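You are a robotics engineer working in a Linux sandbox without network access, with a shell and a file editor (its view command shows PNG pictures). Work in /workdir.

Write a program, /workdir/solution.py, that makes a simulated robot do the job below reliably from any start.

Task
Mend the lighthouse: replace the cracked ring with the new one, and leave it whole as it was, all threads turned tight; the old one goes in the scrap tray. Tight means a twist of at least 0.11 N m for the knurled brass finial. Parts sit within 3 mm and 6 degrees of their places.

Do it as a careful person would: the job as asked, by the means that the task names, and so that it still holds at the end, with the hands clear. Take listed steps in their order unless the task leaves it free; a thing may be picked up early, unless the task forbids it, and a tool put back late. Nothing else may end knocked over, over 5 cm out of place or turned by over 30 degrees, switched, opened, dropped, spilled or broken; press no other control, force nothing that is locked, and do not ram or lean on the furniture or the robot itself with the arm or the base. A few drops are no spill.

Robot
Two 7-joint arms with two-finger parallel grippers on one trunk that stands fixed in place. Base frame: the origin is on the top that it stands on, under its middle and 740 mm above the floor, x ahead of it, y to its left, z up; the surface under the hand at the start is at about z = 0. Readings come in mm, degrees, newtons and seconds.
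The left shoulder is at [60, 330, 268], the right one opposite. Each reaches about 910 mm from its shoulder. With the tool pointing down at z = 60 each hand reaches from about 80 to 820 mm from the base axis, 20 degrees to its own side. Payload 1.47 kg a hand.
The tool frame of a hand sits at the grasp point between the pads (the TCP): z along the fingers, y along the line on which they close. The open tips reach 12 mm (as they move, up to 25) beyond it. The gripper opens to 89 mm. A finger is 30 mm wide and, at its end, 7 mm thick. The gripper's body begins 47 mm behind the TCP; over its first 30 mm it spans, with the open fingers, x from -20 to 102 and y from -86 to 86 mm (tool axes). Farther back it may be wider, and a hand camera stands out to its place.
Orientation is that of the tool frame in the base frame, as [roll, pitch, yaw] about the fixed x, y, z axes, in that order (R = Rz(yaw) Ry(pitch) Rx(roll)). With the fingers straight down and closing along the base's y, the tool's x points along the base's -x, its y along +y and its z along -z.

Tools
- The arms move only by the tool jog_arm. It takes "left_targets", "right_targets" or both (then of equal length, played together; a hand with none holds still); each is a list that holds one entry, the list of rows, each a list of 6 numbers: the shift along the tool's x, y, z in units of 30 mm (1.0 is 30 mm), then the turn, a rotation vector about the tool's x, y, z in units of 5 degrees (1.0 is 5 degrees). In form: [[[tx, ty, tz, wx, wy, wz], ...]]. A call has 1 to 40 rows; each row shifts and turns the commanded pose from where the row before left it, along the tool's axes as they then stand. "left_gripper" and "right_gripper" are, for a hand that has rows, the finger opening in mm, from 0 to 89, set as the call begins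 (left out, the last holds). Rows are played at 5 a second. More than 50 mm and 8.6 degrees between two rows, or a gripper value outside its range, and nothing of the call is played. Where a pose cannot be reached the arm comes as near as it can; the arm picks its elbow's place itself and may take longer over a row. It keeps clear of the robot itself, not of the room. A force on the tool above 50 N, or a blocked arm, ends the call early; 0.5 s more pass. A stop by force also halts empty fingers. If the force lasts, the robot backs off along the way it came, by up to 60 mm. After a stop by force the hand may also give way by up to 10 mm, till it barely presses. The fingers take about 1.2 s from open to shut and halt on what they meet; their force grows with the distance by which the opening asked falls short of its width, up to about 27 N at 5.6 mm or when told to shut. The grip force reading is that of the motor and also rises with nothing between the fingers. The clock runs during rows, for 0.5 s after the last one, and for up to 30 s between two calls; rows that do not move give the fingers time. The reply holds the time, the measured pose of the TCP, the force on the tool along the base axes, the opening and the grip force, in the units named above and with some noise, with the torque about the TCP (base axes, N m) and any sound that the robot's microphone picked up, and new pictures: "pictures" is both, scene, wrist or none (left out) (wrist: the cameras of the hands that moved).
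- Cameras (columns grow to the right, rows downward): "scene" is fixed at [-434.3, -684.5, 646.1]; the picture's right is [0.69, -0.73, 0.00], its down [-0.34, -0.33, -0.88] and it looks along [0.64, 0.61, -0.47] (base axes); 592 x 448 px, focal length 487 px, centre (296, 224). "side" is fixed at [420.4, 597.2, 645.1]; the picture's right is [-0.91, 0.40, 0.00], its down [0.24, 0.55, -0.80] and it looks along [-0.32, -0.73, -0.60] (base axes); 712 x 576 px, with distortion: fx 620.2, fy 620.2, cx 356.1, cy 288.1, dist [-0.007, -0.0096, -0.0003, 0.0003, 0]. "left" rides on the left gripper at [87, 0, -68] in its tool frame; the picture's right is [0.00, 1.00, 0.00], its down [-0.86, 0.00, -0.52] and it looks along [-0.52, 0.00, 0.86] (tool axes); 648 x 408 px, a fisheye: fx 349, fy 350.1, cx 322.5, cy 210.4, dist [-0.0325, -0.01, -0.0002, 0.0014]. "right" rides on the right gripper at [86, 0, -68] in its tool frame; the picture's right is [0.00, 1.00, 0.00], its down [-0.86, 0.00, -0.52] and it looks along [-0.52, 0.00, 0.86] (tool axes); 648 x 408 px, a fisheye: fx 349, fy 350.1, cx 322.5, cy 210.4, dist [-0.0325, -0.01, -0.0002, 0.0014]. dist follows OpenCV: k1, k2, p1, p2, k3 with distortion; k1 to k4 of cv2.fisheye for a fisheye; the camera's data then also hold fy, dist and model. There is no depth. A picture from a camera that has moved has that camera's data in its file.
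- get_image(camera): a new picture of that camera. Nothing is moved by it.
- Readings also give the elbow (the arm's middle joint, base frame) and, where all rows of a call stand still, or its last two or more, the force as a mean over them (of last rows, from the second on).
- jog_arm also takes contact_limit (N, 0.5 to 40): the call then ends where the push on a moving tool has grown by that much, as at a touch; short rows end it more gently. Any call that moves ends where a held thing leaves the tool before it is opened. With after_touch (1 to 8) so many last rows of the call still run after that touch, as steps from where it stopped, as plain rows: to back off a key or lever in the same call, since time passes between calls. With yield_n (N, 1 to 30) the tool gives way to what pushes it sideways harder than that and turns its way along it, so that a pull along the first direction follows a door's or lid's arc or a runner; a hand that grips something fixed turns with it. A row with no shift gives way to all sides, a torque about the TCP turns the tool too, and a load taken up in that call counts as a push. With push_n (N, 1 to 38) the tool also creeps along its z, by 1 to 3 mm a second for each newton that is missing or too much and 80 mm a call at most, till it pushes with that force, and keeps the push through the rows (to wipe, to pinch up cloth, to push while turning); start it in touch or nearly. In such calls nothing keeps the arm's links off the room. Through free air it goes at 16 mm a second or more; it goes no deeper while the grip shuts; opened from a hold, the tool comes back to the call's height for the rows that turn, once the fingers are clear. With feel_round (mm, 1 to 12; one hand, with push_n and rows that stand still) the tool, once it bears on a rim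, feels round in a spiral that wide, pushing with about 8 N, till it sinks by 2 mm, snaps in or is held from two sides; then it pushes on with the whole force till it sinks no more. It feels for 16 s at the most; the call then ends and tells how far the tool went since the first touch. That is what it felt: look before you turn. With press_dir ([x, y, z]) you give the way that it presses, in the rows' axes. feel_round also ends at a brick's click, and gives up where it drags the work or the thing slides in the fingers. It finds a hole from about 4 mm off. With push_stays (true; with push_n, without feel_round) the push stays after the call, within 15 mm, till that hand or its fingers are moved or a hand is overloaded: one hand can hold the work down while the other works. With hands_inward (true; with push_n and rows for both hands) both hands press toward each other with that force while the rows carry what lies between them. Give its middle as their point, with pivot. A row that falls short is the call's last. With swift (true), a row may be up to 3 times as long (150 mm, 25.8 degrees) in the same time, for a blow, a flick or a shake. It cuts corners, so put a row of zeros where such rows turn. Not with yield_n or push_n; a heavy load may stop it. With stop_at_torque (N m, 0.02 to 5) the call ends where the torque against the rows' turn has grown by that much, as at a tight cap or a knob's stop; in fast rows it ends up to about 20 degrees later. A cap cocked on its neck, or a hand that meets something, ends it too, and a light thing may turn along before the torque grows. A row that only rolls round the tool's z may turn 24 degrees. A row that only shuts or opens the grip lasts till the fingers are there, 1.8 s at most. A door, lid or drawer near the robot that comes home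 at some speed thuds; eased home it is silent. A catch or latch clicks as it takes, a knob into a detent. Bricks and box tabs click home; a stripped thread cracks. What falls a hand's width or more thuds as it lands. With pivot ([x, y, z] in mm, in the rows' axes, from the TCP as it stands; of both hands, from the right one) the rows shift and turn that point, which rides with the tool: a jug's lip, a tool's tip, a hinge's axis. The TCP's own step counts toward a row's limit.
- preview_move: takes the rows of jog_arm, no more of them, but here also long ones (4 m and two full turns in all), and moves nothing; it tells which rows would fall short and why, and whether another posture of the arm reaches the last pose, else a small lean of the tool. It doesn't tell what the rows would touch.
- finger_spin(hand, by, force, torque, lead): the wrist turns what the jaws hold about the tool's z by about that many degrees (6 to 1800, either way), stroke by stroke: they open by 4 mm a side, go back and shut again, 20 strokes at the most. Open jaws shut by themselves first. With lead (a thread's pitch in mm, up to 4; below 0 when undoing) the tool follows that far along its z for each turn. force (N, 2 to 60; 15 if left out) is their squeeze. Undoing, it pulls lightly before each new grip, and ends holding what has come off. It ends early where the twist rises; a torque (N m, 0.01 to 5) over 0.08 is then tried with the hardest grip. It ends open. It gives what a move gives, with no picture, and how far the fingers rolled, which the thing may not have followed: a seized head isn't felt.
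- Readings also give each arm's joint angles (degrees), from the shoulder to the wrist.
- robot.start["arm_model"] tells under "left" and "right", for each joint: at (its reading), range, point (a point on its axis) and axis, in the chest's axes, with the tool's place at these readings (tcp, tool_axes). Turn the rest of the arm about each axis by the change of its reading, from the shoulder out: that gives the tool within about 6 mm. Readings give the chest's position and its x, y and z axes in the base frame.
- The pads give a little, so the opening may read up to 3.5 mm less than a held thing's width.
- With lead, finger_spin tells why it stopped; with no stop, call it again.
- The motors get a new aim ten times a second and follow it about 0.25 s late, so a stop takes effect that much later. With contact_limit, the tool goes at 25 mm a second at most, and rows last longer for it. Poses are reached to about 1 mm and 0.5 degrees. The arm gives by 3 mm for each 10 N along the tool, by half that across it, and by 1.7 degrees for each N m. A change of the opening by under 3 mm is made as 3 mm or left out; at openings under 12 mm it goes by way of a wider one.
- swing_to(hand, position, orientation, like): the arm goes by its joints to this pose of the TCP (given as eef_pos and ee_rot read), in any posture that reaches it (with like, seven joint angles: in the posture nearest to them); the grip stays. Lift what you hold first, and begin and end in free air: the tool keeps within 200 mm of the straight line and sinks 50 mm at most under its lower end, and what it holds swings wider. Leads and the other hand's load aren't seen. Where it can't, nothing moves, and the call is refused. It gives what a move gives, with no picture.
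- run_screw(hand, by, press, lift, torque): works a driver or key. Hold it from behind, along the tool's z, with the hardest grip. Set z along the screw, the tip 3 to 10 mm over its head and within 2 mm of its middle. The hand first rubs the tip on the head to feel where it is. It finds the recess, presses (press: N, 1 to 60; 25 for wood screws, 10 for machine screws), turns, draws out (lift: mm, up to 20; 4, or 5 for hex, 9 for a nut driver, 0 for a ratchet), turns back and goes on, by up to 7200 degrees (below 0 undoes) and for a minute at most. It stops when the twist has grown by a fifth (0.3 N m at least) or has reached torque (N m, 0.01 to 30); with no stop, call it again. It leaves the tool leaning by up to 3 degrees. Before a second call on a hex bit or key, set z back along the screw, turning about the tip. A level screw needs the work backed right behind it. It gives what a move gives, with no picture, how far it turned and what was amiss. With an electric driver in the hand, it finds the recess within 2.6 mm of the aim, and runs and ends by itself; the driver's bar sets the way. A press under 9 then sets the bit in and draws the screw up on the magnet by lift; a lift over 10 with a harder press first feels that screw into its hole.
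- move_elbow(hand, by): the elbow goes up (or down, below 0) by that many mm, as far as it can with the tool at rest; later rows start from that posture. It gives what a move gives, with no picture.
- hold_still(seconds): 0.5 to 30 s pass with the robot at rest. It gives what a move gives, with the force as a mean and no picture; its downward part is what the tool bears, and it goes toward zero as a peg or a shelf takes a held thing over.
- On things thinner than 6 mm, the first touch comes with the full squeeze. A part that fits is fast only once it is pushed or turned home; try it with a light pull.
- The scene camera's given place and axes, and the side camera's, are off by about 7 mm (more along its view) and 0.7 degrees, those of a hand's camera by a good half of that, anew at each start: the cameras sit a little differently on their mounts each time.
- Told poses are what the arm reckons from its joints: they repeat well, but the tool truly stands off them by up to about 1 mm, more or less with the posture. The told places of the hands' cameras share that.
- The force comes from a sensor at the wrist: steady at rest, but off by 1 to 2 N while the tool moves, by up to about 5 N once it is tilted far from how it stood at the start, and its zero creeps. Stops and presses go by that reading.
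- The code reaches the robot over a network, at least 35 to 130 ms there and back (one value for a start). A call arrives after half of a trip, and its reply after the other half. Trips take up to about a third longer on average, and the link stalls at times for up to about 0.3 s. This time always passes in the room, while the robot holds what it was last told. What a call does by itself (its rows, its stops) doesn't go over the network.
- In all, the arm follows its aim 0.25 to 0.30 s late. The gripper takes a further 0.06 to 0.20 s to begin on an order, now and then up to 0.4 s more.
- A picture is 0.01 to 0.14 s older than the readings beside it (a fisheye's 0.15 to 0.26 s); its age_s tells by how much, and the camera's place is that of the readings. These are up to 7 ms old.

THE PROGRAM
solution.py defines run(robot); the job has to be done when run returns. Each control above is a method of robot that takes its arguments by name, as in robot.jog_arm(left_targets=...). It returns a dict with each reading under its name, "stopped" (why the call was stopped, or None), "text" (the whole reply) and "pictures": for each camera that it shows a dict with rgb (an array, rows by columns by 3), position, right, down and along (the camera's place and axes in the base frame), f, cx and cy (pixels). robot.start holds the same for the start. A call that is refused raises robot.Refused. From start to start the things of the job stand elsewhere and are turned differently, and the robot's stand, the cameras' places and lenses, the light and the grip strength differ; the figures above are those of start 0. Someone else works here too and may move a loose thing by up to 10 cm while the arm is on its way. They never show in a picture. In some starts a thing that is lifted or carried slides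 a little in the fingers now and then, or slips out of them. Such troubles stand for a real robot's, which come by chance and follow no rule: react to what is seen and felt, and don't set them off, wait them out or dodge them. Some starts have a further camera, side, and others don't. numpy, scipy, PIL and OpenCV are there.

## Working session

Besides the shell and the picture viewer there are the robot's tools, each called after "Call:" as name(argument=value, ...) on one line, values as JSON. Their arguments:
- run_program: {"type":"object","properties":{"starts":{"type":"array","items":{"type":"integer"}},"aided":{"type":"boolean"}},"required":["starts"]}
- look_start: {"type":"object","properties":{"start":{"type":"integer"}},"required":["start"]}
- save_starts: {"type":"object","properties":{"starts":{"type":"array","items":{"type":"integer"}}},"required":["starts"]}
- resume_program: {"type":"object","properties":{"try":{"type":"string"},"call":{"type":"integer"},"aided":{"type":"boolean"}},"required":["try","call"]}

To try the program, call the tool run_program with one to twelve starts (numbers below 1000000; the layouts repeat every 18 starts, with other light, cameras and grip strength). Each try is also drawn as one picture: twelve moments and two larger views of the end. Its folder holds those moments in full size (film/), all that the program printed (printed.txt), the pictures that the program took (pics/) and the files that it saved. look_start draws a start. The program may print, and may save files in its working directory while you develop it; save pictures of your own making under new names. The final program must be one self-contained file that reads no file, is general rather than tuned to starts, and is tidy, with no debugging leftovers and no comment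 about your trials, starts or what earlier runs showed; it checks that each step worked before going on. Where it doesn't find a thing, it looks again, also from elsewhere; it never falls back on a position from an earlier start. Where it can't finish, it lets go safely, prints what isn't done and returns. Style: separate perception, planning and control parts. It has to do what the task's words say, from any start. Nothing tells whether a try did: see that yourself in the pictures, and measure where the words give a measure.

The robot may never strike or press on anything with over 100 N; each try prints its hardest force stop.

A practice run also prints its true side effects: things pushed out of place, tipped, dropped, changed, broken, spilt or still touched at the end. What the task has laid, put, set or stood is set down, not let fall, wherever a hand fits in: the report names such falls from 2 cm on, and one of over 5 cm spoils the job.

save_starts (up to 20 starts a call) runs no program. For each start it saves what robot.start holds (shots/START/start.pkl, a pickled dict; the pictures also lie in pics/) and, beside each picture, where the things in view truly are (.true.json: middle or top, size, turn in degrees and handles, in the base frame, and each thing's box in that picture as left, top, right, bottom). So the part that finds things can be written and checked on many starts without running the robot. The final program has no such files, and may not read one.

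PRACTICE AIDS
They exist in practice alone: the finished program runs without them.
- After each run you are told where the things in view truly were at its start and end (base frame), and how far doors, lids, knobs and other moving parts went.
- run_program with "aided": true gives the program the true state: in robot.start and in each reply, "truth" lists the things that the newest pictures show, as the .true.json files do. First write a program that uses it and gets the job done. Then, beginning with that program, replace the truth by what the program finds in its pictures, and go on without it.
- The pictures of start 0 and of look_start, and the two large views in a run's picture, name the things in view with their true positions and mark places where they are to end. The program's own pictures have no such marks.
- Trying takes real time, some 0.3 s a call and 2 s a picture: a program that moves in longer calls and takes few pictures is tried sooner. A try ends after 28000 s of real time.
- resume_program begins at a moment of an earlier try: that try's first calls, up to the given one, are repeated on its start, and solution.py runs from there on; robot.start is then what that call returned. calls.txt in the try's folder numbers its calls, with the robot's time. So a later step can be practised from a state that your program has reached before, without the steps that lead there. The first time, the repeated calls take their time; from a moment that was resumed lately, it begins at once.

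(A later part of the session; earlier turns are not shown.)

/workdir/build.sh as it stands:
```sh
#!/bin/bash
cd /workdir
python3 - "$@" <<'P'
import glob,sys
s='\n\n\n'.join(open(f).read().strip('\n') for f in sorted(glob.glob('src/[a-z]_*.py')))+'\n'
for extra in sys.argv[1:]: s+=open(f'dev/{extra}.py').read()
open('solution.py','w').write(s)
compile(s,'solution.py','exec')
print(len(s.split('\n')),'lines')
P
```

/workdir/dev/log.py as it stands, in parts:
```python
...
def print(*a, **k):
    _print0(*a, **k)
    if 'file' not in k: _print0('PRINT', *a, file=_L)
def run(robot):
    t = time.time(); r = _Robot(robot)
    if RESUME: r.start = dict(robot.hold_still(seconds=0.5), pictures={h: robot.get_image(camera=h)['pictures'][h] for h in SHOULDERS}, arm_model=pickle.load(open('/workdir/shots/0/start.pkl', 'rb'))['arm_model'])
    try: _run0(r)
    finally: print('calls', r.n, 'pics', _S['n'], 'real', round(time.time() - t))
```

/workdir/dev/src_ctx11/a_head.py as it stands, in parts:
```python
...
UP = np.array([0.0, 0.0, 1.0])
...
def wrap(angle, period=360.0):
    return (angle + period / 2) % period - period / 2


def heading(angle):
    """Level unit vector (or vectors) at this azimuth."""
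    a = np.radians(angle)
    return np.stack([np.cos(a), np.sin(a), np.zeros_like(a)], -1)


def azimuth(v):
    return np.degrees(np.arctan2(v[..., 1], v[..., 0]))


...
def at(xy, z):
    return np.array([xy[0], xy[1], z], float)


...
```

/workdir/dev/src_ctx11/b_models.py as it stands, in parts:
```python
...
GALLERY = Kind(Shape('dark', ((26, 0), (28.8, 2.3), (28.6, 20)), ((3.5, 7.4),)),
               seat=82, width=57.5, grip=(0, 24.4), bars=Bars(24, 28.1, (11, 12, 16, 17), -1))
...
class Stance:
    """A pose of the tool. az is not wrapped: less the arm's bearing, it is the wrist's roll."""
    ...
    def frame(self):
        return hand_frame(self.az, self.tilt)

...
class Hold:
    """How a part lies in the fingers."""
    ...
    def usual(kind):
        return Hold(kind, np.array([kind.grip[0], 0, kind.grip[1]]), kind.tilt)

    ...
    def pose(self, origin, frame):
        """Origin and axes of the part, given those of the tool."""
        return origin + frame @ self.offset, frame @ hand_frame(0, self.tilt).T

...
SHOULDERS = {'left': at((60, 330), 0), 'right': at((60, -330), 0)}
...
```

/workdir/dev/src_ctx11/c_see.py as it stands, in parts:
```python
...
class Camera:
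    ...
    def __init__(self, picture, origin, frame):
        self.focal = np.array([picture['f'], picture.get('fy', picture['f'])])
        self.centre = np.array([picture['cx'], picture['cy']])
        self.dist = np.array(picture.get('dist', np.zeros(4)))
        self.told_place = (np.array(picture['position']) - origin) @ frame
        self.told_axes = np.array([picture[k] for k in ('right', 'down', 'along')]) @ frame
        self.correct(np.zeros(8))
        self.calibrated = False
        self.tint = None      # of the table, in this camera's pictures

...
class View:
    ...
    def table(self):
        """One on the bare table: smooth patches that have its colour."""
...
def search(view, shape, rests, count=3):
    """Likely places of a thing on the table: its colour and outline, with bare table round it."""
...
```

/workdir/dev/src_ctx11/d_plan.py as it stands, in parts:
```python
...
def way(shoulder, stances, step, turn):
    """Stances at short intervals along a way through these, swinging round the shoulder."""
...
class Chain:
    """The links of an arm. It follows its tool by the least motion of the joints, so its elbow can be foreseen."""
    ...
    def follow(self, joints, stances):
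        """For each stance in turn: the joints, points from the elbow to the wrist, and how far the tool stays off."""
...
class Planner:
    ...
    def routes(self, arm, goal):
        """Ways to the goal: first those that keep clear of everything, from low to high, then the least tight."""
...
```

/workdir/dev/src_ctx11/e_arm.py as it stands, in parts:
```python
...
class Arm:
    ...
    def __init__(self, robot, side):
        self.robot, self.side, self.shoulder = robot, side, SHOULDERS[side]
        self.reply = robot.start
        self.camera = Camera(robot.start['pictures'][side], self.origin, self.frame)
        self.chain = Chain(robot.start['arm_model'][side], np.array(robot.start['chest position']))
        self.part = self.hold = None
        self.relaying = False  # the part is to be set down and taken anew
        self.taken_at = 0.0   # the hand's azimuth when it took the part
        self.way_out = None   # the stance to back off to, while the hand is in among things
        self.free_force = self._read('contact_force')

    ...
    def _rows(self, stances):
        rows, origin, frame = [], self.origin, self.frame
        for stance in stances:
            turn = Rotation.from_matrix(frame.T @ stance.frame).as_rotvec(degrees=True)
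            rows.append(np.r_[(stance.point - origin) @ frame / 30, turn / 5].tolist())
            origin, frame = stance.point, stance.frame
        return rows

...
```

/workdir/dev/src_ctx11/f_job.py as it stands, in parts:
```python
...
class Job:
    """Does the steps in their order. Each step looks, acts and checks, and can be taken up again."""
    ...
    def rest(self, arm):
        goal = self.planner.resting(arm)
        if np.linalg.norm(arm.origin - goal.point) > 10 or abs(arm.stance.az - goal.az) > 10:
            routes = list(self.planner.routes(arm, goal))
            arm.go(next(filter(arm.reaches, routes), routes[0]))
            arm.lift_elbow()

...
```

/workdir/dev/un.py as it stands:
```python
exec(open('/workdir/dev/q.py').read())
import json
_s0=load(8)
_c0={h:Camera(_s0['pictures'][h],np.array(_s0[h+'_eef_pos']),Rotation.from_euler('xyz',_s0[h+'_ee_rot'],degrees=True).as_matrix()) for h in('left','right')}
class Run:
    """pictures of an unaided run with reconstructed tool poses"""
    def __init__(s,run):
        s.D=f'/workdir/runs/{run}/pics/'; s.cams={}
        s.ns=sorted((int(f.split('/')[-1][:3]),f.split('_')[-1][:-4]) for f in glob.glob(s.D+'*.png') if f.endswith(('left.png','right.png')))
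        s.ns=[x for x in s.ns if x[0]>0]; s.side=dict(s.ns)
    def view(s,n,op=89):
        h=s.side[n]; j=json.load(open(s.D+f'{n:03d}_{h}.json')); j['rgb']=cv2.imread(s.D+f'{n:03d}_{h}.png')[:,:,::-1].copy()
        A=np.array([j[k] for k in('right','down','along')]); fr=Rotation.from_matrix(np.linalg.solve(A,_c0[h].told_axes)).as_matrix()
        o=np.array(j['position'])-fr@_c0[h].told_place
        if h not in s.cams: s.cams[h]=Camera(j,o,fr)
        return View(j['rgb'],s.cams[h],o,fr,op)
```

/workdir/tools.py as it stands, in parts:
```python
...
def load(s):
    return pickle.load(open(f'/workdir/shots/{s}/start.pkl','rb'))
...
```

Call:
run_program(starts=[213,214,215,216,217,218,219,220,221,222,223,224])

```text
start 213: the program ran to its end; ended at 738 s after 379 calls; force stops 0; side effects: none; picture: runs/053_start213/film.png
truly, at the start (base frame, mm): new ring middle [140.0, 67.0, 15.0], turned -4.0 degrees; railed gallery middle [190.0, -100.0, 92.0], turned -90.0 degrees; lighthouse lantern middle [190.0, -100.0, 103.0], turned -90.0 degrees; lighthouse roof middle [190.0, -100.0, 127.0], turned -90.0 degrees; knurled brass finial middle [190.0, -100.0, 148.0], turned -90.0 degrees; cracked ring middle [190.0, -100.0, 67.0], turned -90.0 degrees; mayak scrap top [309.0, 123.0, 4.0], turned -57.0 degrees; leaflet middle [524.0, -293.0, 133.0], turned -94.0 degrees; scrap tray middle [309.0, 123.0, 13.0], turned -57.0 degrees; lighthouse rock middle [190.0, -100.0, 73.0], turned -90.0 degrees
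truly, at the end (base frame, mm): new ring middle [189.0, -100.0, 67.0], turned 2.0 degrees; railed gallery middle [190.0, -101.0, 92.0], turned -87.0 degrees; lighthouse lantern middle [190.0, -100.0, 103.0], turned -89.0 degrees; lighthouse roof middle [189.0, -100.0, 127.0], turned -90.0 degrees; knurled brass finial middle [190.0, -100.0, 148.0], turned 81.0 degrees; cracked ring middle [309.0, 123.0, 19.0], turned -126.0 degrees; mayak scrap top [309.0, 123.0, 4.0], turned -57.0 degrees; leaflet middle [524.0, -293.0, 133.0], turned -94.0 degrees; glue bottle middle [595.0, 300.0, 60.0], turned -90.0 degrees; paint pot middle [585.0, 400.0, 26.0], turned -60.0 degrees
The finial bore a twist of 0.15 N m.
The lighthouse is mended.

start 214: the program ran to its end; ended at 711 s after 374 calls; force stops 0; side effects: none; picture: runs/053_start214/film.png
truly, at the start (base frame, mm): new ring middle [285.0, 103.0, 15.0], turned -78.0 degrees; railed gallery middle [240.0, -50.0, 92.0], turned -90.0 degrees; lighthouse lantern middle [240.0, -50.0, 103.0], turned -90.0 degrees; lighthouse roof middle [240.0, -50.0, 127.0], turned -90.0 degrees; knurled brass finial middle [240.0, -50.0, 148.0], turned -90.0 degrees; cracked ring middle [240.0, -50.0, 67.0], turned -90.0 degrees; mayak scrap top [142.0, 134.0, 4.0], turned -81.0 degrees; leaflet middle [528.0, -284.0, 133.0], turned -95.0 degrees; lighthouse rock middle [240.0, -50.0, 73.0], turned -90.0 degrees; scrap tray middle [142.0, 134.0, 13.0], turned -81.0 degrees
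truly, at the end (base frame, mm): new ring middle [240.0, -51.0, 67.0], turned -179.0 degrees; railed gallery middle [240.0, -50.0, 92.0], turned -90.0 degrees; lighthouse lantern middle [240.0, -50.0, 103.0], turned -90.0 degrees; lighthouse roof middle [239.0, -51.0, 127.0], turned -90.0 degrees; knurled brass finial middle [240.0, -50.0, 148.0], turned 83.0 degrees; cracked ring middle [144.0, 134.0, 19.0], turned -173.0 degrees; mayak scrap top [142.0, 134.0, 4.0], turned -81.0 degrees; leaflet middle [528.0, -284.0, 133.0], turned -95.0 degrees; glue bottle middle [645.0, 350.0, 60.0], turned -90.0 degrees
The finial bore a twist of 0.15 N m.
The lighthouse is mended.

start 215: the program ran to its end; ended at 721 s after 370 calls; force stops 0; side effects: none; picture: runs/053_start215/film.png
truly, at the start (base frame, mm): new ring middle [244.0, 77.0, 15.0], turned -56.0 degrees; railed gallery middle [240.0, -50.0, 92.0], turned -90.0 degrees; lighthouse lantern middle [240.0, -50.0, 103.0], turned -90.0 degrees; lighthouse roof middle [240.0, -50.0, 127.0], turned -90.0 degrees; knurled brass finial middle [240.0, -50.0, 148.0], turned -90.0 degrees; cracked ring middle [240.0, -50.0, 67.0], turned -90.0 degrees; mayak scrap top [220.0, 241.0, 4.0], turned -97.0 degrees; leaflet middle [462.0, -241.0, 133.0], turned -100.0 degrees; lighthouse rock middle [240.0, -50.0, 73.0], turned -90.0 degrees; scrap tray middle [220.0, 241.0, 13.0], turned -97.0 degrees
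truly, at the end (base frame, mm): new ring middle [241.0, -50.0, 67.0], turned -90.0 degrees; railed gallery middle [241.0, -50.0, 92.0], turned -92.0 degrees; lighthouse lantern middle [241.0, -50.0, 103.0], turned -91.0 degrees; lighthouse roof middle [241.0, -50.0, 127.0], turned -95.0 degrees; knurled brass finial middle [240.0, -50.0, 148.0], turned 83.0 degrees; cracked ring middle [220.0, 241.0, 19.0], turned -139.0 degrees; mayak scrap top [220.0, 241.0, 4.0], turned -97.0 degrees; leaflet middle [462.0, -241.0, 133.0], turned -100.0 degrees; glue bottle middle [645.0, 350.0, 60.0], turned -90.0 degrees; scrap tray middle [220.0, 241.0, 13.0], turned -97.0 degrees
The finial bore a twist of 0.15 N m.
The lighthouse is mended.

start 216: the program ran to its end; ended at 800 s after 420 calls; force stops 0; side effects: none; picture: runs/053_start216/film.png
truly, at the start (base frame, mm): new ring middle [93.0, -13.0, 15.0], turned -164.0 degrees; railed gallery middle [140.0, -150.0, 92.0], turned -90.0 degrees; lighthouse lantern middle [140.0, -150.0, 103.0], turned -90.0 degrees; lighthouse roof middle [140.0, -150.0, 127.0], turned -90.0 degrees; knurled brass finial middle [140.0, -150.0, 148.0], turned -90.0 degrees; cracked ring middle [140.0, -150.0, 67.0], turned -90.0 degrees; mayak scrap top [106.0, 160.0, 4.0], turned -55.0 degrees; leaflet middle [464.0, -373.0, 133.0], turned -101.0 degrees
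truly, at the end (base frame, mm): new ring middle [140.0, -149.0, 67.0], turned -89.0 degrees; railed gallery middle [140.0, -150.0, 92.0], turned -90.0 degrees; lighthouse lantern middle [141.0, -150.0, 103.0], turned -90.0 degrees; lighthouse roof middle [140.0, -149.0, 127.0], turned -90.0 degrees; knurled brass finial middle [140.0, -150.0, 148.0], turned -75.0 degrees; cracked ring middle [106.0, 158.0, 19.0], turned 168.0 degrees; mayak scrap top [106.0, 160.0, 4.0], turned -55.0 degrees; leaflet middle [464.0, -373.0, 133.0], turned -101.0 degrees; paint pot middle [535.0, 350.0, 26.0], turned -60.0 degrees; glue bottle middle [545.0, 250.0, 60.0], turned -90.0 degrees
Trying again: the finial is not where it was.
The finial bore a twist of 0.15 N m.
The lighthouse is mended.

start 217: the program ran to its end; ended at 768 s after 407 calls; force stops 0; side effects: none; picture: runs/053_start217/film.png
truly, at the start (base frame, mm): new ring middle [136.0, -13.0, 15.0], turned -21.0 degrees; railed gallery middle [190.0, -100.0, 92.0], turned -90.0 degrees; lighthouse lantern middle [190.0, -100.0, 103.0], turned -90.0 degrees; lighthouse roof middle [190.0, -100.0, 127.0], turned -90.0 degrees; knurled brass finial middle [190.0, -100.0, 148.0], turned -90.0 degrees; cracked ring middle [190.0, -100.0, 67.0], turned -90.0 degrees; mayak scrap top [98.0, 125.0, 4.0], turned 166.0 degrees; leaflet middle [508.0, -251.0, 133.0], turned -99.0 degrees
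truly, at the end (base frame, mm): new ring middle [189.0, -100.0, 67.0], turned 0.0 degrees; railed gallery middle [190.0, -100.0, 92.0], turned -90.0 degrees; lighthouse lantern middle [190.0, -100.0, 103.0], turned -89.0 degrees; lighthouse roof middle [190.0, -100.0, 127.0], turned -89.0 degrees; knurled brass finial middle [190.0, -100.0, 148.0], turned 82.0 degrees; cracked ring middle [99.0, 124.0, 19.0], turned 146.0 degrees; mayak scrap top [98.0, 125.0, 4.0], turned 166.0 degrees; leaflet middle [508.0, -251.0, 133.0], turned -99.0 degrees; glue bottle middle [595.0, 300.0, 60.0], turned -90.0 degrees; paint pot middle [585.0, 400.0, 26.0], turned -60.0 degrees
The finial bore a twist of 0.15 N m.
The lighthouse is mended.

start 218: the program ran to its end; ended at 507 s after 367 calls; force stops 0; side effects: mayak knob on the floor; picture: runs/053_start218/film.png
truly, at the start (base frame, mm): new ring middle [103.0, 112.0, 15.0], turned 68.0 degrees; railed gallery middle [219.0, 134.0, 92.0], turned 45.0 degrees; lighthouse lantern middle [219.0, 134.0, 103.0], turned 45.0 degrees; lighthouse roof middle [219.0, 134.0, 127.0], turned 45.0 degrees; knurled brass finial middle [219.0, 134.0, 148.0], turned 45.0 degrees; cracked ring middle [219.0, 134.0, 67.0], turned 45.0 degrees; mayak scrap top [107.0, -166.0, 4.0], turned 65.0 degrees; leaflet middle [378.0, 495.0, 133.0], turned 50.0 degrees; lighthouse rock middle [219.0, 134.0, 73.0], turned 45.0 degrees
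truly, at the end (base frame, mm): new ring middle [103.0, 112.0, 15.0], turned 68.0 degrees; railed gallery middle [219.0, 134.0, 92.0], turned 45.0 degrees; lighthouse lantern middle [219.0, 134.0, 103.0], turned 45.0 degrees; lighthouse roof middle [219.0, 134.0, 127.0], turned 45.0 degrees; knurled brass finial middle [1759.0, 299.0, -728.0], turned -142.0 degrees; cracked ring middle [219.0, 134.0, 67.0], turned 45.0 degrees; mayak scrap top [107.0, -166.0, 4.0], turned 65.0 degrees; leaflet middle [378.0, 495.0, 133.0], turned 50.0 degrees
Trying again: the finial has left the fingers.
Trying again: the finial is nowhere to be seen.
Trying again: the finial is nowhere to be seen.
Trying again: the finial is nowhere to be seen.
Trying again: the finial is nowhere to be seen.
Trying again: the finial is nowhere to be seen.
Trying again: the finial is nowhere to be seen.
Trying again: the finial is nowhere to be seen.
Giving up: a step failed too often.
Not done: the cracked ring is not in the scrap tray; the new ring is not on the lighthouse; the finial is not on the lighthouse; the finial has not been tightened.

start 219: the program ran to its end; ended at 748 s after 386 calls; force stops 0; side effects: none; picture: runs/053_start219/film.png
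truly, at the start (base frame, mm): new ring middle [198.0, 76.0, 15.0], turned -116.0 degrees; railed gallery middle [240.0, -50.0, 92.0], turned -90.0 degrees; lighthouse lantern middle [240.0, -50.0, 103.0], turned -90.0 degrees; lighthouse roof middle [240.0, -50.0, 127.0], turned -90.0 degrees; knurled brass finial middle [240.0, -50.0, 148.0], turned -90.0 degrees; cracked ring middle [240.0, -50.0, 67.0], turned -90.0 degrees; mayak scrap top [194.0, 274.0, 4.0], turned -105.0 degrees; leaflet middle [468.0, -180.0, 133.0], turned -99.0 degrees; scrap tray middle [194.0, 274.0, 13.0], turned -105.0 degrees; lighthouse rock middle [240.0, -50.0, 73.0], turned -90.0 degrees
truly, at the end (base frame, mm): new ring middle [239.0, -50.0, 67.0], turned -180.0 degrees; railed gallery middle [240.0, -50.0, 92.0], turned -90.0 degrees; lighthouse lantern middle [241.0, -50.0, 103.0], turned -90.0 degrees; lighthouse roof middle [240.0, -50.0, 127.0], turned -90.0 degrees; knurled brass finial middle [240.0, -50.0, 148.0], turned -104.0 degrees; cracked ring middle [193.0, 274.0, 19.0], turned 50.0 degrees; mayak scrap top [194.0, 274.0, 4.0], turned -105.0 degrees; leaflet middle [468.0, -180.0, 133.0], turned -99.0 degrees; glue bottle middle [645.0, 350.0, 60.0], turned -90.0 degrees
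The finial bore a twist of 0.15 N m.
The lighthouse is mended.

start 220: the program ran to its end; ended at 730 s after 405 calls; force stops 0; side effects: none; picture: runs/053_start220/film.png
truly, at the start (base frame, mm): new ring middle [293.0, 54.0, 15.0], turned -179.0 degrees; railed gallery middle [240.0, -50.0, 92.0], turned -90.0 degrees; lighthouse lantern middle [240.0, -50.0, 103.0], turned -90.0 degrees; lighthouse roof middle [240.0, -50.0, 127.0], turned -90.0 degrees; knurled brass finial middle [240.0, -50.0, 148.0], turned -90.0 degrees; cracked ring middle [240.0, -50.0, 67.0], turned -90.0 degrees; mayak scrap top [154.0, 159.0, 4.0], turned -113.0 degrees; leaflet middle [508.0, -346.0, 133.0], turned -77.0 degrees; lighthouse rock middle [240.0, -50.0, 73.0], turned -90.0 degrees; scrap tray middle [154.0, 159.0, 13.0], turned -113.0 degrees
truly, at the end (base frame, mm): new ring middle [240.0, -51.0, 67.0], turned 92.0 degrees; railed gallery middle [240.0, -50.0, 92.0], turned -90.0 degrees; lighthouse lantern middle [240.0, -50.0, 103.0], turned -90.0 degrees; lighthouse roof middle [241.0, -50.0, 127.0], turned -86.0 degrees; knurled brass finial middle [240.0, -50.0, 148.0], turned -96.0 degrees; cracked ring middle [154.0, 158.0, 19.0], turned -176.0 degrees; mayak scrap top [154.0, 159.0, 4.0], turned -113.0 degrees; leaflet middle [508.0, -346.0, 133.0], turned -77.0 degrees; glue bottle middle [645.0, 350.0, 60.0], turned -90.0 degrees
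Trying again: the roof is not where it was.
The finial bore a twist of 0.15 N m.
The lighthouse is mended.

start 221: the program ran to its end; ended at 704 s after 371 calls; force stops 0; side effects: none; picture: runs/053_start221/film.png
truly, at the start (base frame, mm): new ring middle [246.0, 26.0, 15.0], turned 131.0 degrees; railed gallery middle [190.0, -100.0, 92.0], turned -90.0 degrees; lighthouse lantern middle [190.0, -100.0, 103.0], turned -90.0 degrees; lighthouse roof middle [190.0, -100.0, 127.0], turned -90.0 degrees; knurled brass finial middle [190.0, -100.0, 148.0], turned -90.0 degrees; cracked ring middle [190.0, -100.0, 67.0], turned -90.0 degrees; mayak scrap top [206.0, 245.0, 4.0], turned -118.0 degrees; leaflet middle [467.0, -394.0, 133.0], turned -90.0 degrees; lighthouse rock middle [190.0, -100.0, 73.0], turned -90.0 degrees
truly, at the end (base frame, mm): new ring middle [190.0, -101.0, 67.0], turned 90.0 degrees; railed gallery middle [191.0, -100.0, 92.0], turned -89.0 degrees; lighthouse lantern middle [191.0, -100.0, 103.0], turned -89.0 degrees; lighthouse roof middle [191.0, -100.0, 127.0], turned -89.0 degrees; knurled brass finial middle [190.0, -100.0, 148.0], turned 83.0 degrees; cracked ring middle [206.0, 244.0, 19.0], turned 80.0 degrees; mayak scrap top [206.0, 245.0, 4.0], turned -118.0 degrees; leaflet middle [467.0, -394.0, 133.0], turned -90.0 degrees; glue bottle middle [595.0, 300.0, 60.0], turned -90.0 degrees; paint pot middle [585.0, 400.0, 26.0], turned -60.0 degrees
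The finial bore a twist of 0.15 N m.
The lighthouse is mended.

start 222: the program ran to its end; ended at 744 s after 606 calls; force stops 0; side effects: none; picture: runs/053_start222/film.png
truly, at the start (base frame, mm): new ring middle [270.0, 378.0, 15.0], turned 126.0 degrees; railed gallery middle [240.0, 250.0, 92.0], turned -90.0 degrees; lighthouse lantern middle [240.0, 250.0, 103.0], turned -90.0 degrees; lighthouse roof middle [240.0, 250.0, 127.0], turned -90.0 degrees; knurled brass finial middle [240.0, 250.0, 148.0], turned -90.0 degrees; cracked ring middle [240.0, 250.0, 67.0], turned -90.0 degrees; mayak scrap top [210.0, 540.0, 4.0], turned -85.0 degrees; leaflet middle [467.0, -3.0, 133.0], turned -78.0 degrees; scrap tray middle [210.0, 540.0, 13.0], turned -85.0 degrees; glue bottle middle [645.0, 650.0, 60.0], turned -90.0 degrees; lighthouse rock middle [240.0, 250.0, 73.0], turned -90.0 degrees
truly, at the end (base frame, mm): new ring middle [239.0, 250.0, 67.0], turned 98.0 degrees; railed gallery middle [540.0, 310.0, 10.0], turned -98.0 degrees; lighthouse lantern middle [400.0, 509.0, 14.0], turned -71.0 degrees; lighthouse roof middle [200.0, 28.0, 10.0], turned -161.0 degrees; knurled brass finial middle [421.0, 370.0, 11.0], turned -168.0 degrees; cracked ring middle [210.0, 540.0, 19.0], turned 109.0 degrees; mayak scrap top [210.0, 540.0, 4.0], turned -85.0 degrees; scrap tray middle [210.0, 540.0, 13.0], turned -85.0 degrees
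Trying again: the cracked ring has left the fingers.
Trying again: the hand touched something on its way down.
Trying again: the new ring does not come down on its seat.
Trying again: no hand can get at the gallery.
Trying again: no hand can get at the gallery.
Trying again: no hand can get at the gallery.
Trying again: no hand can get at the gallery.
Trying again: no hand can get at the gallery.
Trying again: no hand can get at the gallery.
Trying again: no hand can get at the gallery.
Trying again: no hand can get at the gallery.
Giving up: a step failed too often.
Not done: the gallery is not on the lighthouse; the lantern is not on the lighthouse; the roof is not on the lighthouse; the finial is not on the lighthouse; the finial has not been tightened.

start 223: the program ran to its end; ended at 916 s after 493 calls; force stops 0; side effects: none; picture: runs/053_start223/film.png
truly, at the start (base frame, mm): new ring middle [232.0, 6.0, 15.0], turned -165.0 degrees; railed gallery middle [140.0, -50.0, 92.0], turned -90.0 degrees; lighthouse lantern middle [140.0, -50.0, 103.0], turned -90.0 degrees; lighthouse roof middle [140.0, -50.0, 127.0], turned -90.0 degrees; knurled brass finial middle [140.0, -50.0, 148.0], turned -90.0 degrees; cracked ring middle [140.0, -50.0, 67.0], turned -90.0 degrees; mayak scrap top [101.0, 191.0, 4.0], turned -96.0 degrees; leaflet middle [461.0, -195.0, 133.0], turned -94.0 degrees
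truly, at the end (base frame, mm): new ring middle [139.0, -50.0, 67.0], turned 179.0 degrees; railed gallery middle [140.0, -51.0, 92.0], turned -90.0 degrees; lighthouse lantern middle [140.0, -49.0, 103.0], turned -85.0 degrees; lighthouse roof middle [140.0, -50.0, 127.0], turned -90.0 degrees; knurled brass finial middle [140.0, -50.0, 148.0], turned 9.0 degrees; cracked ring middle [100.0, 192.0, 19.0], turned -131.0 degrees; mayak scrap top [101.0, 191.0, 4.0], turned -96.0 degrees; leaflet middle [461.0, -195.0, 133.0], turned -94.0 degrees; glue bottle middle [545.0, 350.0, 60.0], turned -90.0 degrees; paint pot middle [535.0, 450.0, 26.0], turned -60.0 degrees
Trying again: the cracked ring is not where it was.
The finial bore a twist of 0.15 N m.
The lighthouse is mended.

start 224: the program ran to its end; ended at 912 s after 492 calls; force stops 0; side effects: none; picture: runs/053_start224/film.png
truly, at the start (base frame, mm): new ring middle [184.0, 237.0, 15.0], turned -43.0 degrees; railed gallery middle [240.0, 150.0, 92.0], turned -90.0 degrees; lighthouse lantern middle [240.0, 150.0, 103.0], turned -90.0 degrees; lighthouse roof middle [240.0, 150.0, 127.0], turned -90.0 degrees; knurled brass finial middle [240.0, 150.0, 148.0], turned -90.0 degrees; cracked ring middle [240.0, 150.0, 67.0], turned -90.0 degrees; mayak scrap top [175.0, 476.0, 4.0], turned -85.0 degrees; leaflet middle [534.0, -88.0, 133.0], turned -98.0 degrees; lighthouse rock middle [240.0, 150.0, 73.0], turned -90.0 degrees; scrap tray middle [175.0, 476.0, 13.0], turned -85.0 degrees; glue bottle middle [645.0, 550.0, 60.0], turned -90.0 degrees; paint pot middle [635.0, 650.0, 26.0], turned -60.0 degrees
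truly, at the end (base frame, mm): new ring middle [240.0, 151.0, 67.0], turned 89.0 degrees; railed gallery middle [239.0, 150.0, 92.0], turned -94.0 degrees; lighthouse lantern middle [239.0, 151.0, 103.0], turned -95.0 degrees; lighthouse roof middle [239.0, 150.0, 127.0], turned -93.0 degrees; knurled brass finial middle [240.0, 150.0, 148.0], turned 117.0 degrees; cracked ring middle [174.0, 476.0, 19.0], turned -105.0 degrees; mayak scrap top [175.0, 476.0, 4.0], turned -85.0 degrees; leaflet middle [534.0, -88.0, 133.0], turned -98.0 degrees
Trying again: the cracked ring has left the fingers.
The finial bore a twist of 0.15 N m.
The lighthouse is mended.
```

```bash
cd /workdir; ls runs/053_start222/film | tr '\n' ' '; python3 - <<'P'
L=[l.split() for l in open('/workdir/runs/053_start222/calls.txt')]
out=[];last=None
for x in L[195:]:
    k={'jog_arm':'J','preview_move':'p','hold_still':'h','get_image':'I','move_elbow':'e'}[x[3]]
    if k=='I': out.append(f'I[{x[0]}@{float(x[1]):.0f}] ')
    else: out.append(k)
print(''.join(out))
P
```

```text
00_0s.png 01_25s.png 02_64s.png 03_93s.png 04_124s.png 05_182s.png 06_225s.png 07_315s.png 08_395s.png 09_488s.png 10_677s.png 11_744s.png hJpJhI[201@390] JJhJJhI[208@403] pJppJhI[215@418] JhI[218@425] JJJJpJhI[226@435] pJhI[230@441] ppJhI[235@447] pJhI[239@450] pJhI[243@456] ppJhI[248@465] JhI[251@471] JJJpJJhI[259@489] JJJhJJJJhI[269@506] pppJehI[276@518] ppJhI[281@528] JJJppJepJhI[292@547] JhI[295@554] JJJpJhI[302@568] JJhJJhI[309@581] pppJehI[316@588] ppJhI[321@593] JhI[324@600] JJpJhI[330@611] JJJhJhJhJJhJhJhhJhJJhJhJpJhI[358@656] JJJJhJhJhJJhI[371@677] pppppppppppppppppppppppppppppppppppppppppppppppppppppppppppppppppppppppppppppppppppppppppppppppppppppppppppppppppppppppppppppppppppppppppppppppppppppppppppppppppppppppppppppppppppppppppppppppppppppppppppppppppppppppppppppppppppppppppJe
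```

View /workdir/runs/053_start222/film.png

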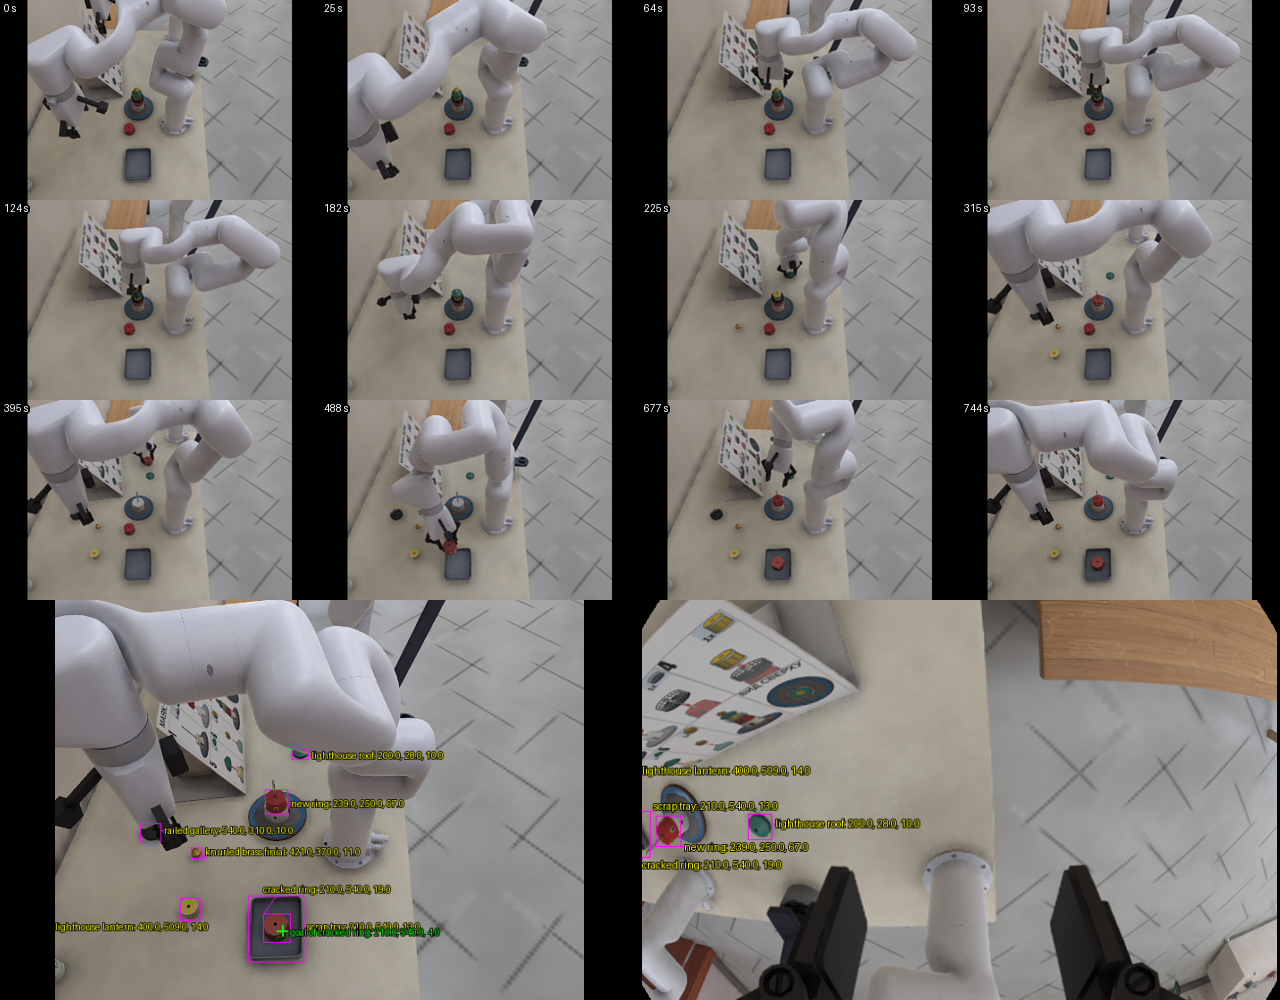

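```bash
cd /workdir && cat > dev/e222.py <<'P'

import pickle
np.set_printoptions(suppress=True, precision=0, linewidth=200)
def run(robot):
    class R:
        Refused = robot.Refused
        def __getattr__(s, n): return getattr(robot, n)
    r = R()
    r.start = dict(robot.hold_still(seconds=0.5), pictures={h: robot.get_image(camera=h)['pictures'][h] for h in SHOULDERS}, arm_model=pickle.load(open('/workdir/shots/0/start.pkl', 'rb'))['arm_model'])
    job = Job(r); sc = job.scene; L = job.arms[0]
    print(L.stance, L.joints, L.elbow, L.opening)
    sc.table.bare[:] = 1
    sc.rock.where, sc.rock.place = 'table', at((240, 250), 0)
    sc.tray.where, sc.tray.place = 'table', at((210, 540), 0)
    sc.old.where, sc.old.place = 'tray', at((210, 540), 4); sc.new.where = 'rod'
    for p, xy in zip(sc.upper, ((540, 310), (400, 509), (200, 28), (421, 370))): p.where, p.place = 'table', at(xy, 0)
    picks = job.planner.picks(L, sc.upper[0], Hold.usual(GALLERY))
    for v in picks[:1] + picks[12:13]:
        for route in list(job.planner.routes(L, v.ready))[::3]:
            rows = L._rows(way(L.shoulder, [L.stance] + route, 70, 20))
            t = robot.preview_move(left_targets=[rows])['text'].replace('\n', ' ')
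            print([(s.point, round(s.az), round(s.tilt)) for s in route[:2]], len(rows), t[:260])
P
./build.sh e222
```

```text
2043 lines
```

Call:
resume_program(try="053_start222", call=371)

```text
start 222: the program ran to its end; ended at 679 s after 11 calls; force stops 0; side effects: none; picture: runs/054_start222/film.png
truly, at the start (base frame, mm): new ring middle [270.0, 378.0, 15.0], turned 126.0 degrees; railed gallery middle [240.0, 250.0, 92.0], turned -90.0 degrees; lighthouse lantern middle [240.0, 250.0, 103.0], turned -90.0 degrees; lighthouse roof middle [240.0, 250.0, 127.0], turned -90.0 degrees; knurled brass finial middle [240.0, 250.0, 148.0], turned -90.0 degrees; cracked ring middle [240.0, 250.0, 67.0], turned -90.0 degrees; mayak scrap top [210.0, 540.0, 4.0], turned -85.0 degrees; leaflet middle [467.0, -3.0, 133.0], turned -78.0 degrees; scrap tray middle [210.0, 540.0, 13.0], turned -85.0 degrees; glue bottle middle [645.0, 650.0, 60.0], turned -90.0 degrees; lighthouse rock middle [240.0, 250.0, 73.0], turned -90.0 degrees
truly, at the end (base frame, mm): new ring middle [239.0, 250.0, 67.0], turned 98.0 degrees; railed gallery middle [540.0, 310.0, 10.0], turned -98.0 degrees; lighthouse lantern middle [400.0, 509.0, 14.0], turned -71.0 degrees; lighthouse roof middle [200.0, 28.0, 10.0], turned -161.0 degrees; knurled brass finial middle [421.0, 370.0, 11.0], turned -168.0 degrees; cracked ring middle [210.0, 540.0, 19.0], turned 109.0 degrees; mayak scrap top [210.0, 540.0, 4.0], turned -85.0 degrees; lighthouse rock middle [240.0, 250.0, 73.0], turned -90.0 degrees; leaflet middle [464.0, -1.0, 133.0], turned -80.0 degrees; scrap tray middle [210.0, 540.0, 13.0], turned -85.0 degrees
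Stance(point=array([236., 241., 206.]), az=np.float64(69.34954590480203), tilt=np.float64(-29.700065894524617)) [ 60.  -9.  -0. 142. 156. -69. -38.] [ 64. 324. 566.] 72.4
solution.py:694: RuntimeWarning: overflow encountered in multiply
  return (outside - inside) * PLAN_STEP
[(array([236., 241., 206.]), 69, -30), (array([540., 310., 129.]), -2, 0)] 6 every row is in reach
[(array([236., 241., 206.]), 69, -30), (array([480., 313., 200.]), -2, 0)] 7 every row is in reach
[(array([236., 241., 245.]), 69, -30), (array([540., 310., 245.]), -2, 0)] 9 every row is in reach
[(array([236., 241., 345.]), 69, -30), (array([480., 313., 345.]), -2, 0)] 11 every row is in reach
[(array([236., 241., 206.]), 69, -30), (array([540., 310., 129.]), 58, 0)] 6 every row is in reach
[(array([236., 241., 206.]), 69, -30), (array([480., 313., 200.]), 58, 0)] 7 every row is in reach
[(array([236., 241., 245.]), 69, -30), (array([540., 310., 245.]), 58, 0)] 9 every row is in reach
[(array([236., 241., 345.]), 69, -30), (array([480., 313., 345.]), 58, 0)] 11 every row is in reach
```

```bash
cd /workdir && ./build.sh
```

```text
2021 lines
```

```bash
cd /workdir && cat > dev/q66.py <<'P'
exec(open('/workdir/dev/un.py').read())
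R=Run(sys.argv[1])
for n,h in R.ns:
    if n<int(sys.argv[2]): continue
    j=json.load(open(R.D+f'{n:03d}_{h}.json'))
    A=np.array([j[k] for k in('right','down','along')]); fr=Rotation.from_matrix(np.linalg.solve(A,_c0[h].told_axes)).as_matrix()
    o=np.array(j['position'])-fr@_c0[h].told_place
    az=azimuth(np.cross(UP,fr[:,1])); tilt=np.degrees(np.arctan2(-fr[:,2]@heading(az),-fr[2,2]))
    print(n,h[0],j.get('time_s',j.get('t')),o.round(),f'roll {wrap(az-azimuth(o-SHOULDERS[h])):.0f} tilt {tilt:.0f}')
P
python3 dev/q66.py 053_start222 170; python3 -c "
import pickle; m=pickle.load(open('/workdir/shots/0/start.pkl','rb'))['arm_model']['left']; print(m['range'])"
```

```text
172 l None [239. 250. 194.] roll 30 tilt 0
182 l None [539. 311. 129.] roll 0 tilt 0
189 l None [539. 310. 129.] roll 0 tilt 0
198 r None [299. 289. 185.] roll -36 tilt -0
210 r None [239. 250. 307.] roll 0 tilt 0
213 r None [324. 304. 200.] roll -35 tilt -0
216 r None [242. 250. 199.] roll -70 tilt 0
220 r None [241. 249. 199.] roll 110 tilt -0
224 r None [239. 250. 200.] roll 20 tilt 0
227 r None [241. 242. 199.] roll 30 tilt -30
238 r None [ 246. -124.  120.] roll 70 tilt -30
246 r None [ 248. -124.  119.] roll 71 tilt -30
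254 l None [239. -14. 120.] roll -46 tilt -30
257 l None [223. -63.  29.] roll -41 tilt -30
265 l None [290. -70. 345.] roll 0 tilt 0
270 l None [224. -57. 344.] roll -80 tilt -0
275 l None [236. -87. 120.] roll -0 tilt 0
279 l None [253. -72. 119.] roll 37 tilt -0
283 l None [195. -76. 119.] roll -75 tilt 0
289 l None [191.  -4. 119.] roll 11 tilt -30
292 l None [219. -49.  28.] roll 10 tilt -30
301 l None [246. 494. 125.] roll 84 tilt -30
311 l None [244. 487. 130.] roll 85 tilt -29
319 l None [305. 393. 129.] roll -0 tilt -0
324 l None [310. 333. 120.] roll 132 tilt -30
336 l None [277. 335. 139.] roll 102 tilt -20
339 l None [270. 369.  40.] roll 92 tilt -20
346 l None [220. -72. 137.] roll 44 tilt -20
354 l None [220. -72. 139.] roll 44 tilt -20
361 l None [ 284. -115.  129.] roll 19 tilt -0
366 l None [204. -65. 121.] roll 46 tilt -30
369 l None [252. -87.  29.] roll 41 tilt -30
376 l None [236. 241. 200.] roll 96 tilt -30
405 l None [236. 241. 199.] roll 96 tilt -30
419 l None [234. 241. 205.] roll 97 tilt -30
[[-175.0, 175.0], [-116.0, 118.0], [-175.0, 175.0], [-3.0, 181.0], [-175.0, 175.0], [-95.0, 178.0], [-175.0, 175.0]]
```

```bash
cd /workdir && cat > dev/k5.py <<'P'
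import glob,pickle
for f in sorted(glob.glob('/workdir/src/[a-d]_*.py')): exec(open(f).read())
np.set_printoptions(suppress=True,precision=0,linewidth=200)
S=pickle.load(open('/workdir/shots/0/start.pkl','rb'))
ch=Chain(S['arm_model']['left'],np.array(S['chest position'])); sh=SHOULDERS['left']
def st(p,roll,tilt): p=np.array(p,float); return Stance(p,azimuth(p-sh)+roll,tilt)
j=np.array([-5,-25,7,113,2,91,-3.])
_,_,o,f=ch.pose(j); cur=Stance(o,azimuth(np.cross(UP,f[:,1])),0)
def go(*ss,show=False):
    global j,cur
    J,F,m=ch.follow(j,way(sh,[cur]+list(ss),10 if show else 25,5)); j=J[-1]; cur=ss[-1]
    print(ss[-1].point,'J',j,'minJ6',J[:,5].min().round(),'miss',m.max().round(1))
    if show: print(J)
go(st((305,393,129),0,0))
r=st((310,333,120),132,-30); go(r)
g=Stance(r.point+105*r.frame[:,2],r.az,r.tilt); go(g,show=True); go(r)
r=st((277,335,139),102,-20); go(r)
g=Stance(r.point+105*r.frame[:,2],r.az,r.tilt); go(g,show=True); go(r)
go(st((277,335,345),102,-20),st((220,-72,345),44,-20),st((220,-72,137),44,-20))
P
python3 dev/k5.py; python3 - <<'P'
import glob,re,numpy as np
for r in sorted(glob.glob('/workdir/runs/0[3-5]*/log.txt')):
    J=[(int(l.split()[0]),eval(m.group(1))) for l in open(r) if (m:=re.search(r' J (\[[^]]*\])',l))]
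    if J:
        n,j=min(J,key=lambda x:x[1][5])
        if j[5]<18: print(r[14:26],n,j)
P
```

```text
[305. 393. 129.] J [-14. -38.  -0. 167.  -0.  51.   0.] minJ6 51.0 miss 0.0
[310. 333. 120.] J [-53. -31.  66. 150.   9.  68. 131.] minJ6 45.0 miss 0.0
[274. 372.  29.] J [-70. -22.  83. 162.   4.  45. 137.] minJ6 45.0 miss 0.0
[[-54. -31.  67. 151.   9.  66. 131.]
 [-55. -30.  68. 152.   9.  64. 131.]
 [-55. -30.  69. 154.   9.  62. 132.]
 [-56. -29.  70. 155.   8.  60. 132.]
 [-58. -28.  71. 156.   8.  58. 132.]
 [-59. -27.  72. 157.   8.  56. 133.]
 [-60. -26.  74. 158.   7.  54. 133.]
 [-62. -25.  76. 159.   7.  52. 134.]
 [-65. -24.  78. 160.   6.  50. 135.]
 [-67. -23.  80. 161.   5.  47. 136.]
 [-70. -22.  83. 162.   4.  45. 137.]]
[310. 333. 120.] J [-53. -31.  66. 150.   8.  68. 132.] minJ6 50.0 miss 0.0
[277. 335. 139.] J [-24. -51.  42. 166.  14.  64. 100.] minJ6 63.0 miss 0.0
[269. 370.  40.] J [-35. -32.  54. 176.  13.  34. 104.] minJ6 34.0 miss 0.0
[[-24. -50.  43. 167.  14.  62. 100.]
 [-25. -49.  43. 169.  14.  59. 100.]
 [-25. -48.  44. 170.  15.  57. 101.]
 [-26. -46.  45. 171.  15.  54. 101.]
 [-26. -45.  46. 172.  15.  52. 101.]
 [-27. -43.  47. 173.  15.  49. 101.]
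 [-28. -41.  48. 173.  15.  46. 101.]
 [-29. -39.  49. 174.  15.  43. 102.]
 [-31. -37.  50. 175.  14.  40. 102.]
 [-33. -34.  52. 176.  14.  37. 103.]
 [-35. -32.  54. 176.  13.  34. 104.]]
[277. 335. 139.] J [-24. -51.  42. 166.  14.  64. 100.] minJ6 41.0 miss 0.0
[220. -72. 137.] J [  2. -20.  73. 146.   8.  28.  44.] minJ6 28.0 miss 0.0
030_start130 157 [59, 0, 11, 151, 88, 7, -101]
030_start131 151 [60, 3, 15, 158, 12, -11, -9]
030_start134 177 [38, 13, 33, 144, 22, -6, -33]
030_start135 152 [70, 3, 3, 158, 1, -11, -1]
030_start136 195 [58, 44, -3, 100, 12, 5, -9]
030_start137 196 [28, 1, 49, 160, 46, -13, -29]
030_start138 161 [61, 4, 15, 157, 14, -12, -10]
030_start139 166 [89, -5, -17, 155, 78, 12, -104]
030_start140 175 [26, 11, 61, 148, 73, -16, -65]
030_start146 154 [70, 8, 1, 150, 2, -9, -2]
031_start132 227 [-54, -28, 122, 149, -23, -9, 65]
031_start139 167 [68, 24, -2, 139, -7, -13, 6]
033_start144 82 [134, -60, -105, 167, 9, -14, -97]
033_start145 179 [61, 3, 12, 157, 4, -11, -3]
033_start146 100 [68, 31, -21, 156, -4, -66, 11]
033_start147 138 [56, 40, 3, 127, 1, -48, -2]
033_start148 269 [45, 29, -2, 167, 0, -72, 1]
033_start149 120 [160, -53, -124, 161, -13, -51, -55]
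033_start150 291 [-62, -25, 129, 151, -18, -15, 48]
033_start151 146 [13, 32, 10, 162, 1, -74, -6]
034_start148 275 [38, 29, 3, 172, 0, -76, -2]
034_start151 139 [19, 31, 4, 162, 0, -74, -2]
034_start152 103 [74, -51, -44, 173, -119, 12, 86]
034_start153 125 [-50, -62, 116, 155, 2, -46, 67]
034_start154 104 [71, 35, -20, 143, -5, -56, 13]
034_start155 182 [44, 0, -14, 144, 57, 11, -74]
034_start156 85 [75, -50, -49, 171, -122, 14, 87]
034_start157 258 [27, 39, -34, 145, -83, -80, 2]
035_start148 613 [-120, -16, 96, 83, -163, -93, 162]
035_start151 143 [23, 32, 0, 162, 0, -74, 0]
035_start160 82 [56, 12, -26, 162, -7, -39, 9]
035_start161 115 [41, 36, -18, 154, -3, -69, 12]
035_start162 106 [35, 29, 11, 164, 1, -73, -6]
035_start163 176 [72, 3, 1, 158, 2, -11, -1]
036_start164 156 [76, 8, -8, 150, -14, -9, 12]
036_start165 189 [88, 11, -15, 145, -86, 16, 125]
036_start166 181 [60, 0, 10, 151, 89, 7, -101]
036_start167 180 [-70, 18, 87, 84, 161, -94, -159]
036_start168 293 [38, 17, 28, 138, 90, 6, -119]
036_start170 296 [44, 14, 32, 139, 58, -4, -67]
036_start171 165 [75, 6, 11, 143, 98, -7, -86]
036_start172 163 [22, 43, 45, 109, -30, 16, -18]
036_start173 163 [61, -1, 8, 151, 87, 7, -100]
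036_start174 164 [55, 3, 23, 157, 19, -11, -15]
036_start175 159 [92, -5, -19, 155, 77, 12, -103]
037_start147 195 [89, 11, -15, 145, -84, 17, 124]
037_start166 156 [59, -1, 11, 151, 89, 6, -102]
037_start176 162 [63, 3, 12, 158, 9, -12, -7]
040_start120 162 [65, 3, 9, 158, 6, -11, -5]
040_start164 158 [69, 8, 2, 150, 1, -9, -1]
040_start185 153 [94, 7, -8, 141, 110, -5, -99]
040_start188 181 [67, 12, -1, 144, -18, -7, 15]
048_start204 279 [-49, -28, 119, 150, -26, -10, 68]
048_start206 170 [36, 14, 34, 144, 16, -6, -28]
051_start189 159 [64, 3, 10, 158, 7, -11, -6]
051_start190 252 [72, 21, -6, 145, -8, -17, 8]
051_start202 154 [63, -1, 7, 151, 85, 6, -97]
051_start208 383 [24, 59, 56, 146, 39, -94, -33]
```

```bash
cd /workdir && python3 - <<'P'
s=open('dev/e222.py').read()
s=s[:s.index("    picks = job")]+'''    job.rest(L)
    print('rest', L.reply['t'], L.stance, L.joints, L.elbow)
    j = L.joints
    like = np.r_[j[:4], wrap(j[4] + 180), -j[5], wrap(j[6] + 180)]
    for radius, z in ((340, 400), (280, 350), (240, 320)):
        goal = Stance(L.shoulder + radius * heading(5) + z * UP, 5)
        try:
            L.go([goal]); j = L.joints
            like = np.r_[j[:4], wrap(j[4] + 180), -j[5], wrap(j[6] + 180)]
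            print('at', L.reply['t'], L.stance, j)
            L.reply = robot.swing_to(hand='left', position=goal.point.tolist(), orientation=Rotation.from_matrix(goal.frame).as_euler('xyz', degrees=True).tolist(), like=like.tolist())
            print('swung', L.reply['t'], L.stance, L.joints, [l for l in L.reply['text'].split('\\n') if not l.startswith(('left_', 'right_', 'chest'))]); break
        except (robot.Refused, Trouble) as e: print('no:', radius, str(e)[:300])
'''
s=s.replace("sc.table.bare[:] = 1","sc.table.bare[10:] = 1")
open('dev/e222b.py','w').write(s)
P
./build.sh e222b
```

```text
2050 lines
```

Call:
resume_program(try="053_start222", call=371)

```text
start 222: the program ran to its end; ended at 693 s after 8 calls; force stops 0; side effects: none; picture: runs/055_start222/film.png
truly, at the start (base frame, mm): new ring middle [270.0, 378.0, 15.0], turned 126.0 degrees; railed gallery middle [240.0, 250.0, 92.0], turned -90.0 degrees; lighthouse lantern middle [240.0, 250.0, 103.0], turned -90.0 degrees; lighthouse roof middle [240.0, 250.0, 127.0], turned -90.0 degrees; knurled brass finial middle [240.0, 250.0, 148.0], turned -90.0 degrees; cracked ring middle [240.0, 250.0, 67.0], turned -90.0 degrees; mayak scrap top [210.0, 540.0, 4.0], turned -85.0 degrees; leaflet middle [467.0, -3.0, 133.0], turned -78.0 degrees; scrap tray middle [210.0, 540.0, 13.0], turned -85.0 degrees; glue bottle middle [645.0, 650.0, 60.0], turned -90.0 degrees; lighthouse rock middle [240.0, 250.0, 73.0], turned -90.0 degrees
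truly, at the end (base frame, mm): new ring middle [239.0, 250.0, 67.0], turned 98.0 degrees; railed gallery middle [540.0, 310.0, 10.0], turned -98.0 degrees; lighthouse lantern middle [400.0, 509.0, 14.0], turned -71.0 degrees; lighthouse roof middle [200.0, 28.0, 10.0], turned -161.0 degrees; knurled brass finial middle [421.0, 370.0, 11.0], turned -168.0 degrees; cracked ring middle [210.0, 540.0, 19.0], turned 109.0 degrees; mayak scrap top [210.0, 540.0, 4.0], turned -85.0 degrees; lighthouse rock middle [240.0, 250.0, 73.0], turned -90.0 degrees
Stance(point=array([236., 241., 206.]), az=np.float64(69.34954590480201), tilt=np.float64(-29.700065894524617)) [ 60.  -9.  -0. 142. 156. -69. -38.] [ 64. 324. 566.] 72.4
rest 682.7 Stance(point=array([340., 526., 399.]), az=np.float64(34.900000000000034), tilt=np.float64(0.4)) [  85.  -14. -105.   83.  167.  -94. -166.] [104. 416. 550.]
at 684.7 Stance(point=array([399., 360., 400.]), az=np.float64(5.2003490654959705), tilt=np.float64(-0.20000060922741622)) [ 109.  -19.  -92.   84.  161.  -95. -159.]
swung 692.5 Stance(point=array([399., 360., 400.]), az=np.float64(4.799825466986178), tilt=np.float64(-0.10000030461695583)) [ 76. -49. -45. 110. -34. 106.  37.] ['t: 692.5', 'hardest press of base, trunk or arm so far: 57 N', 'stops so far: 1']
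```

```bash
cd /workdir && ./build.sh
```

```text
2021 lines
```

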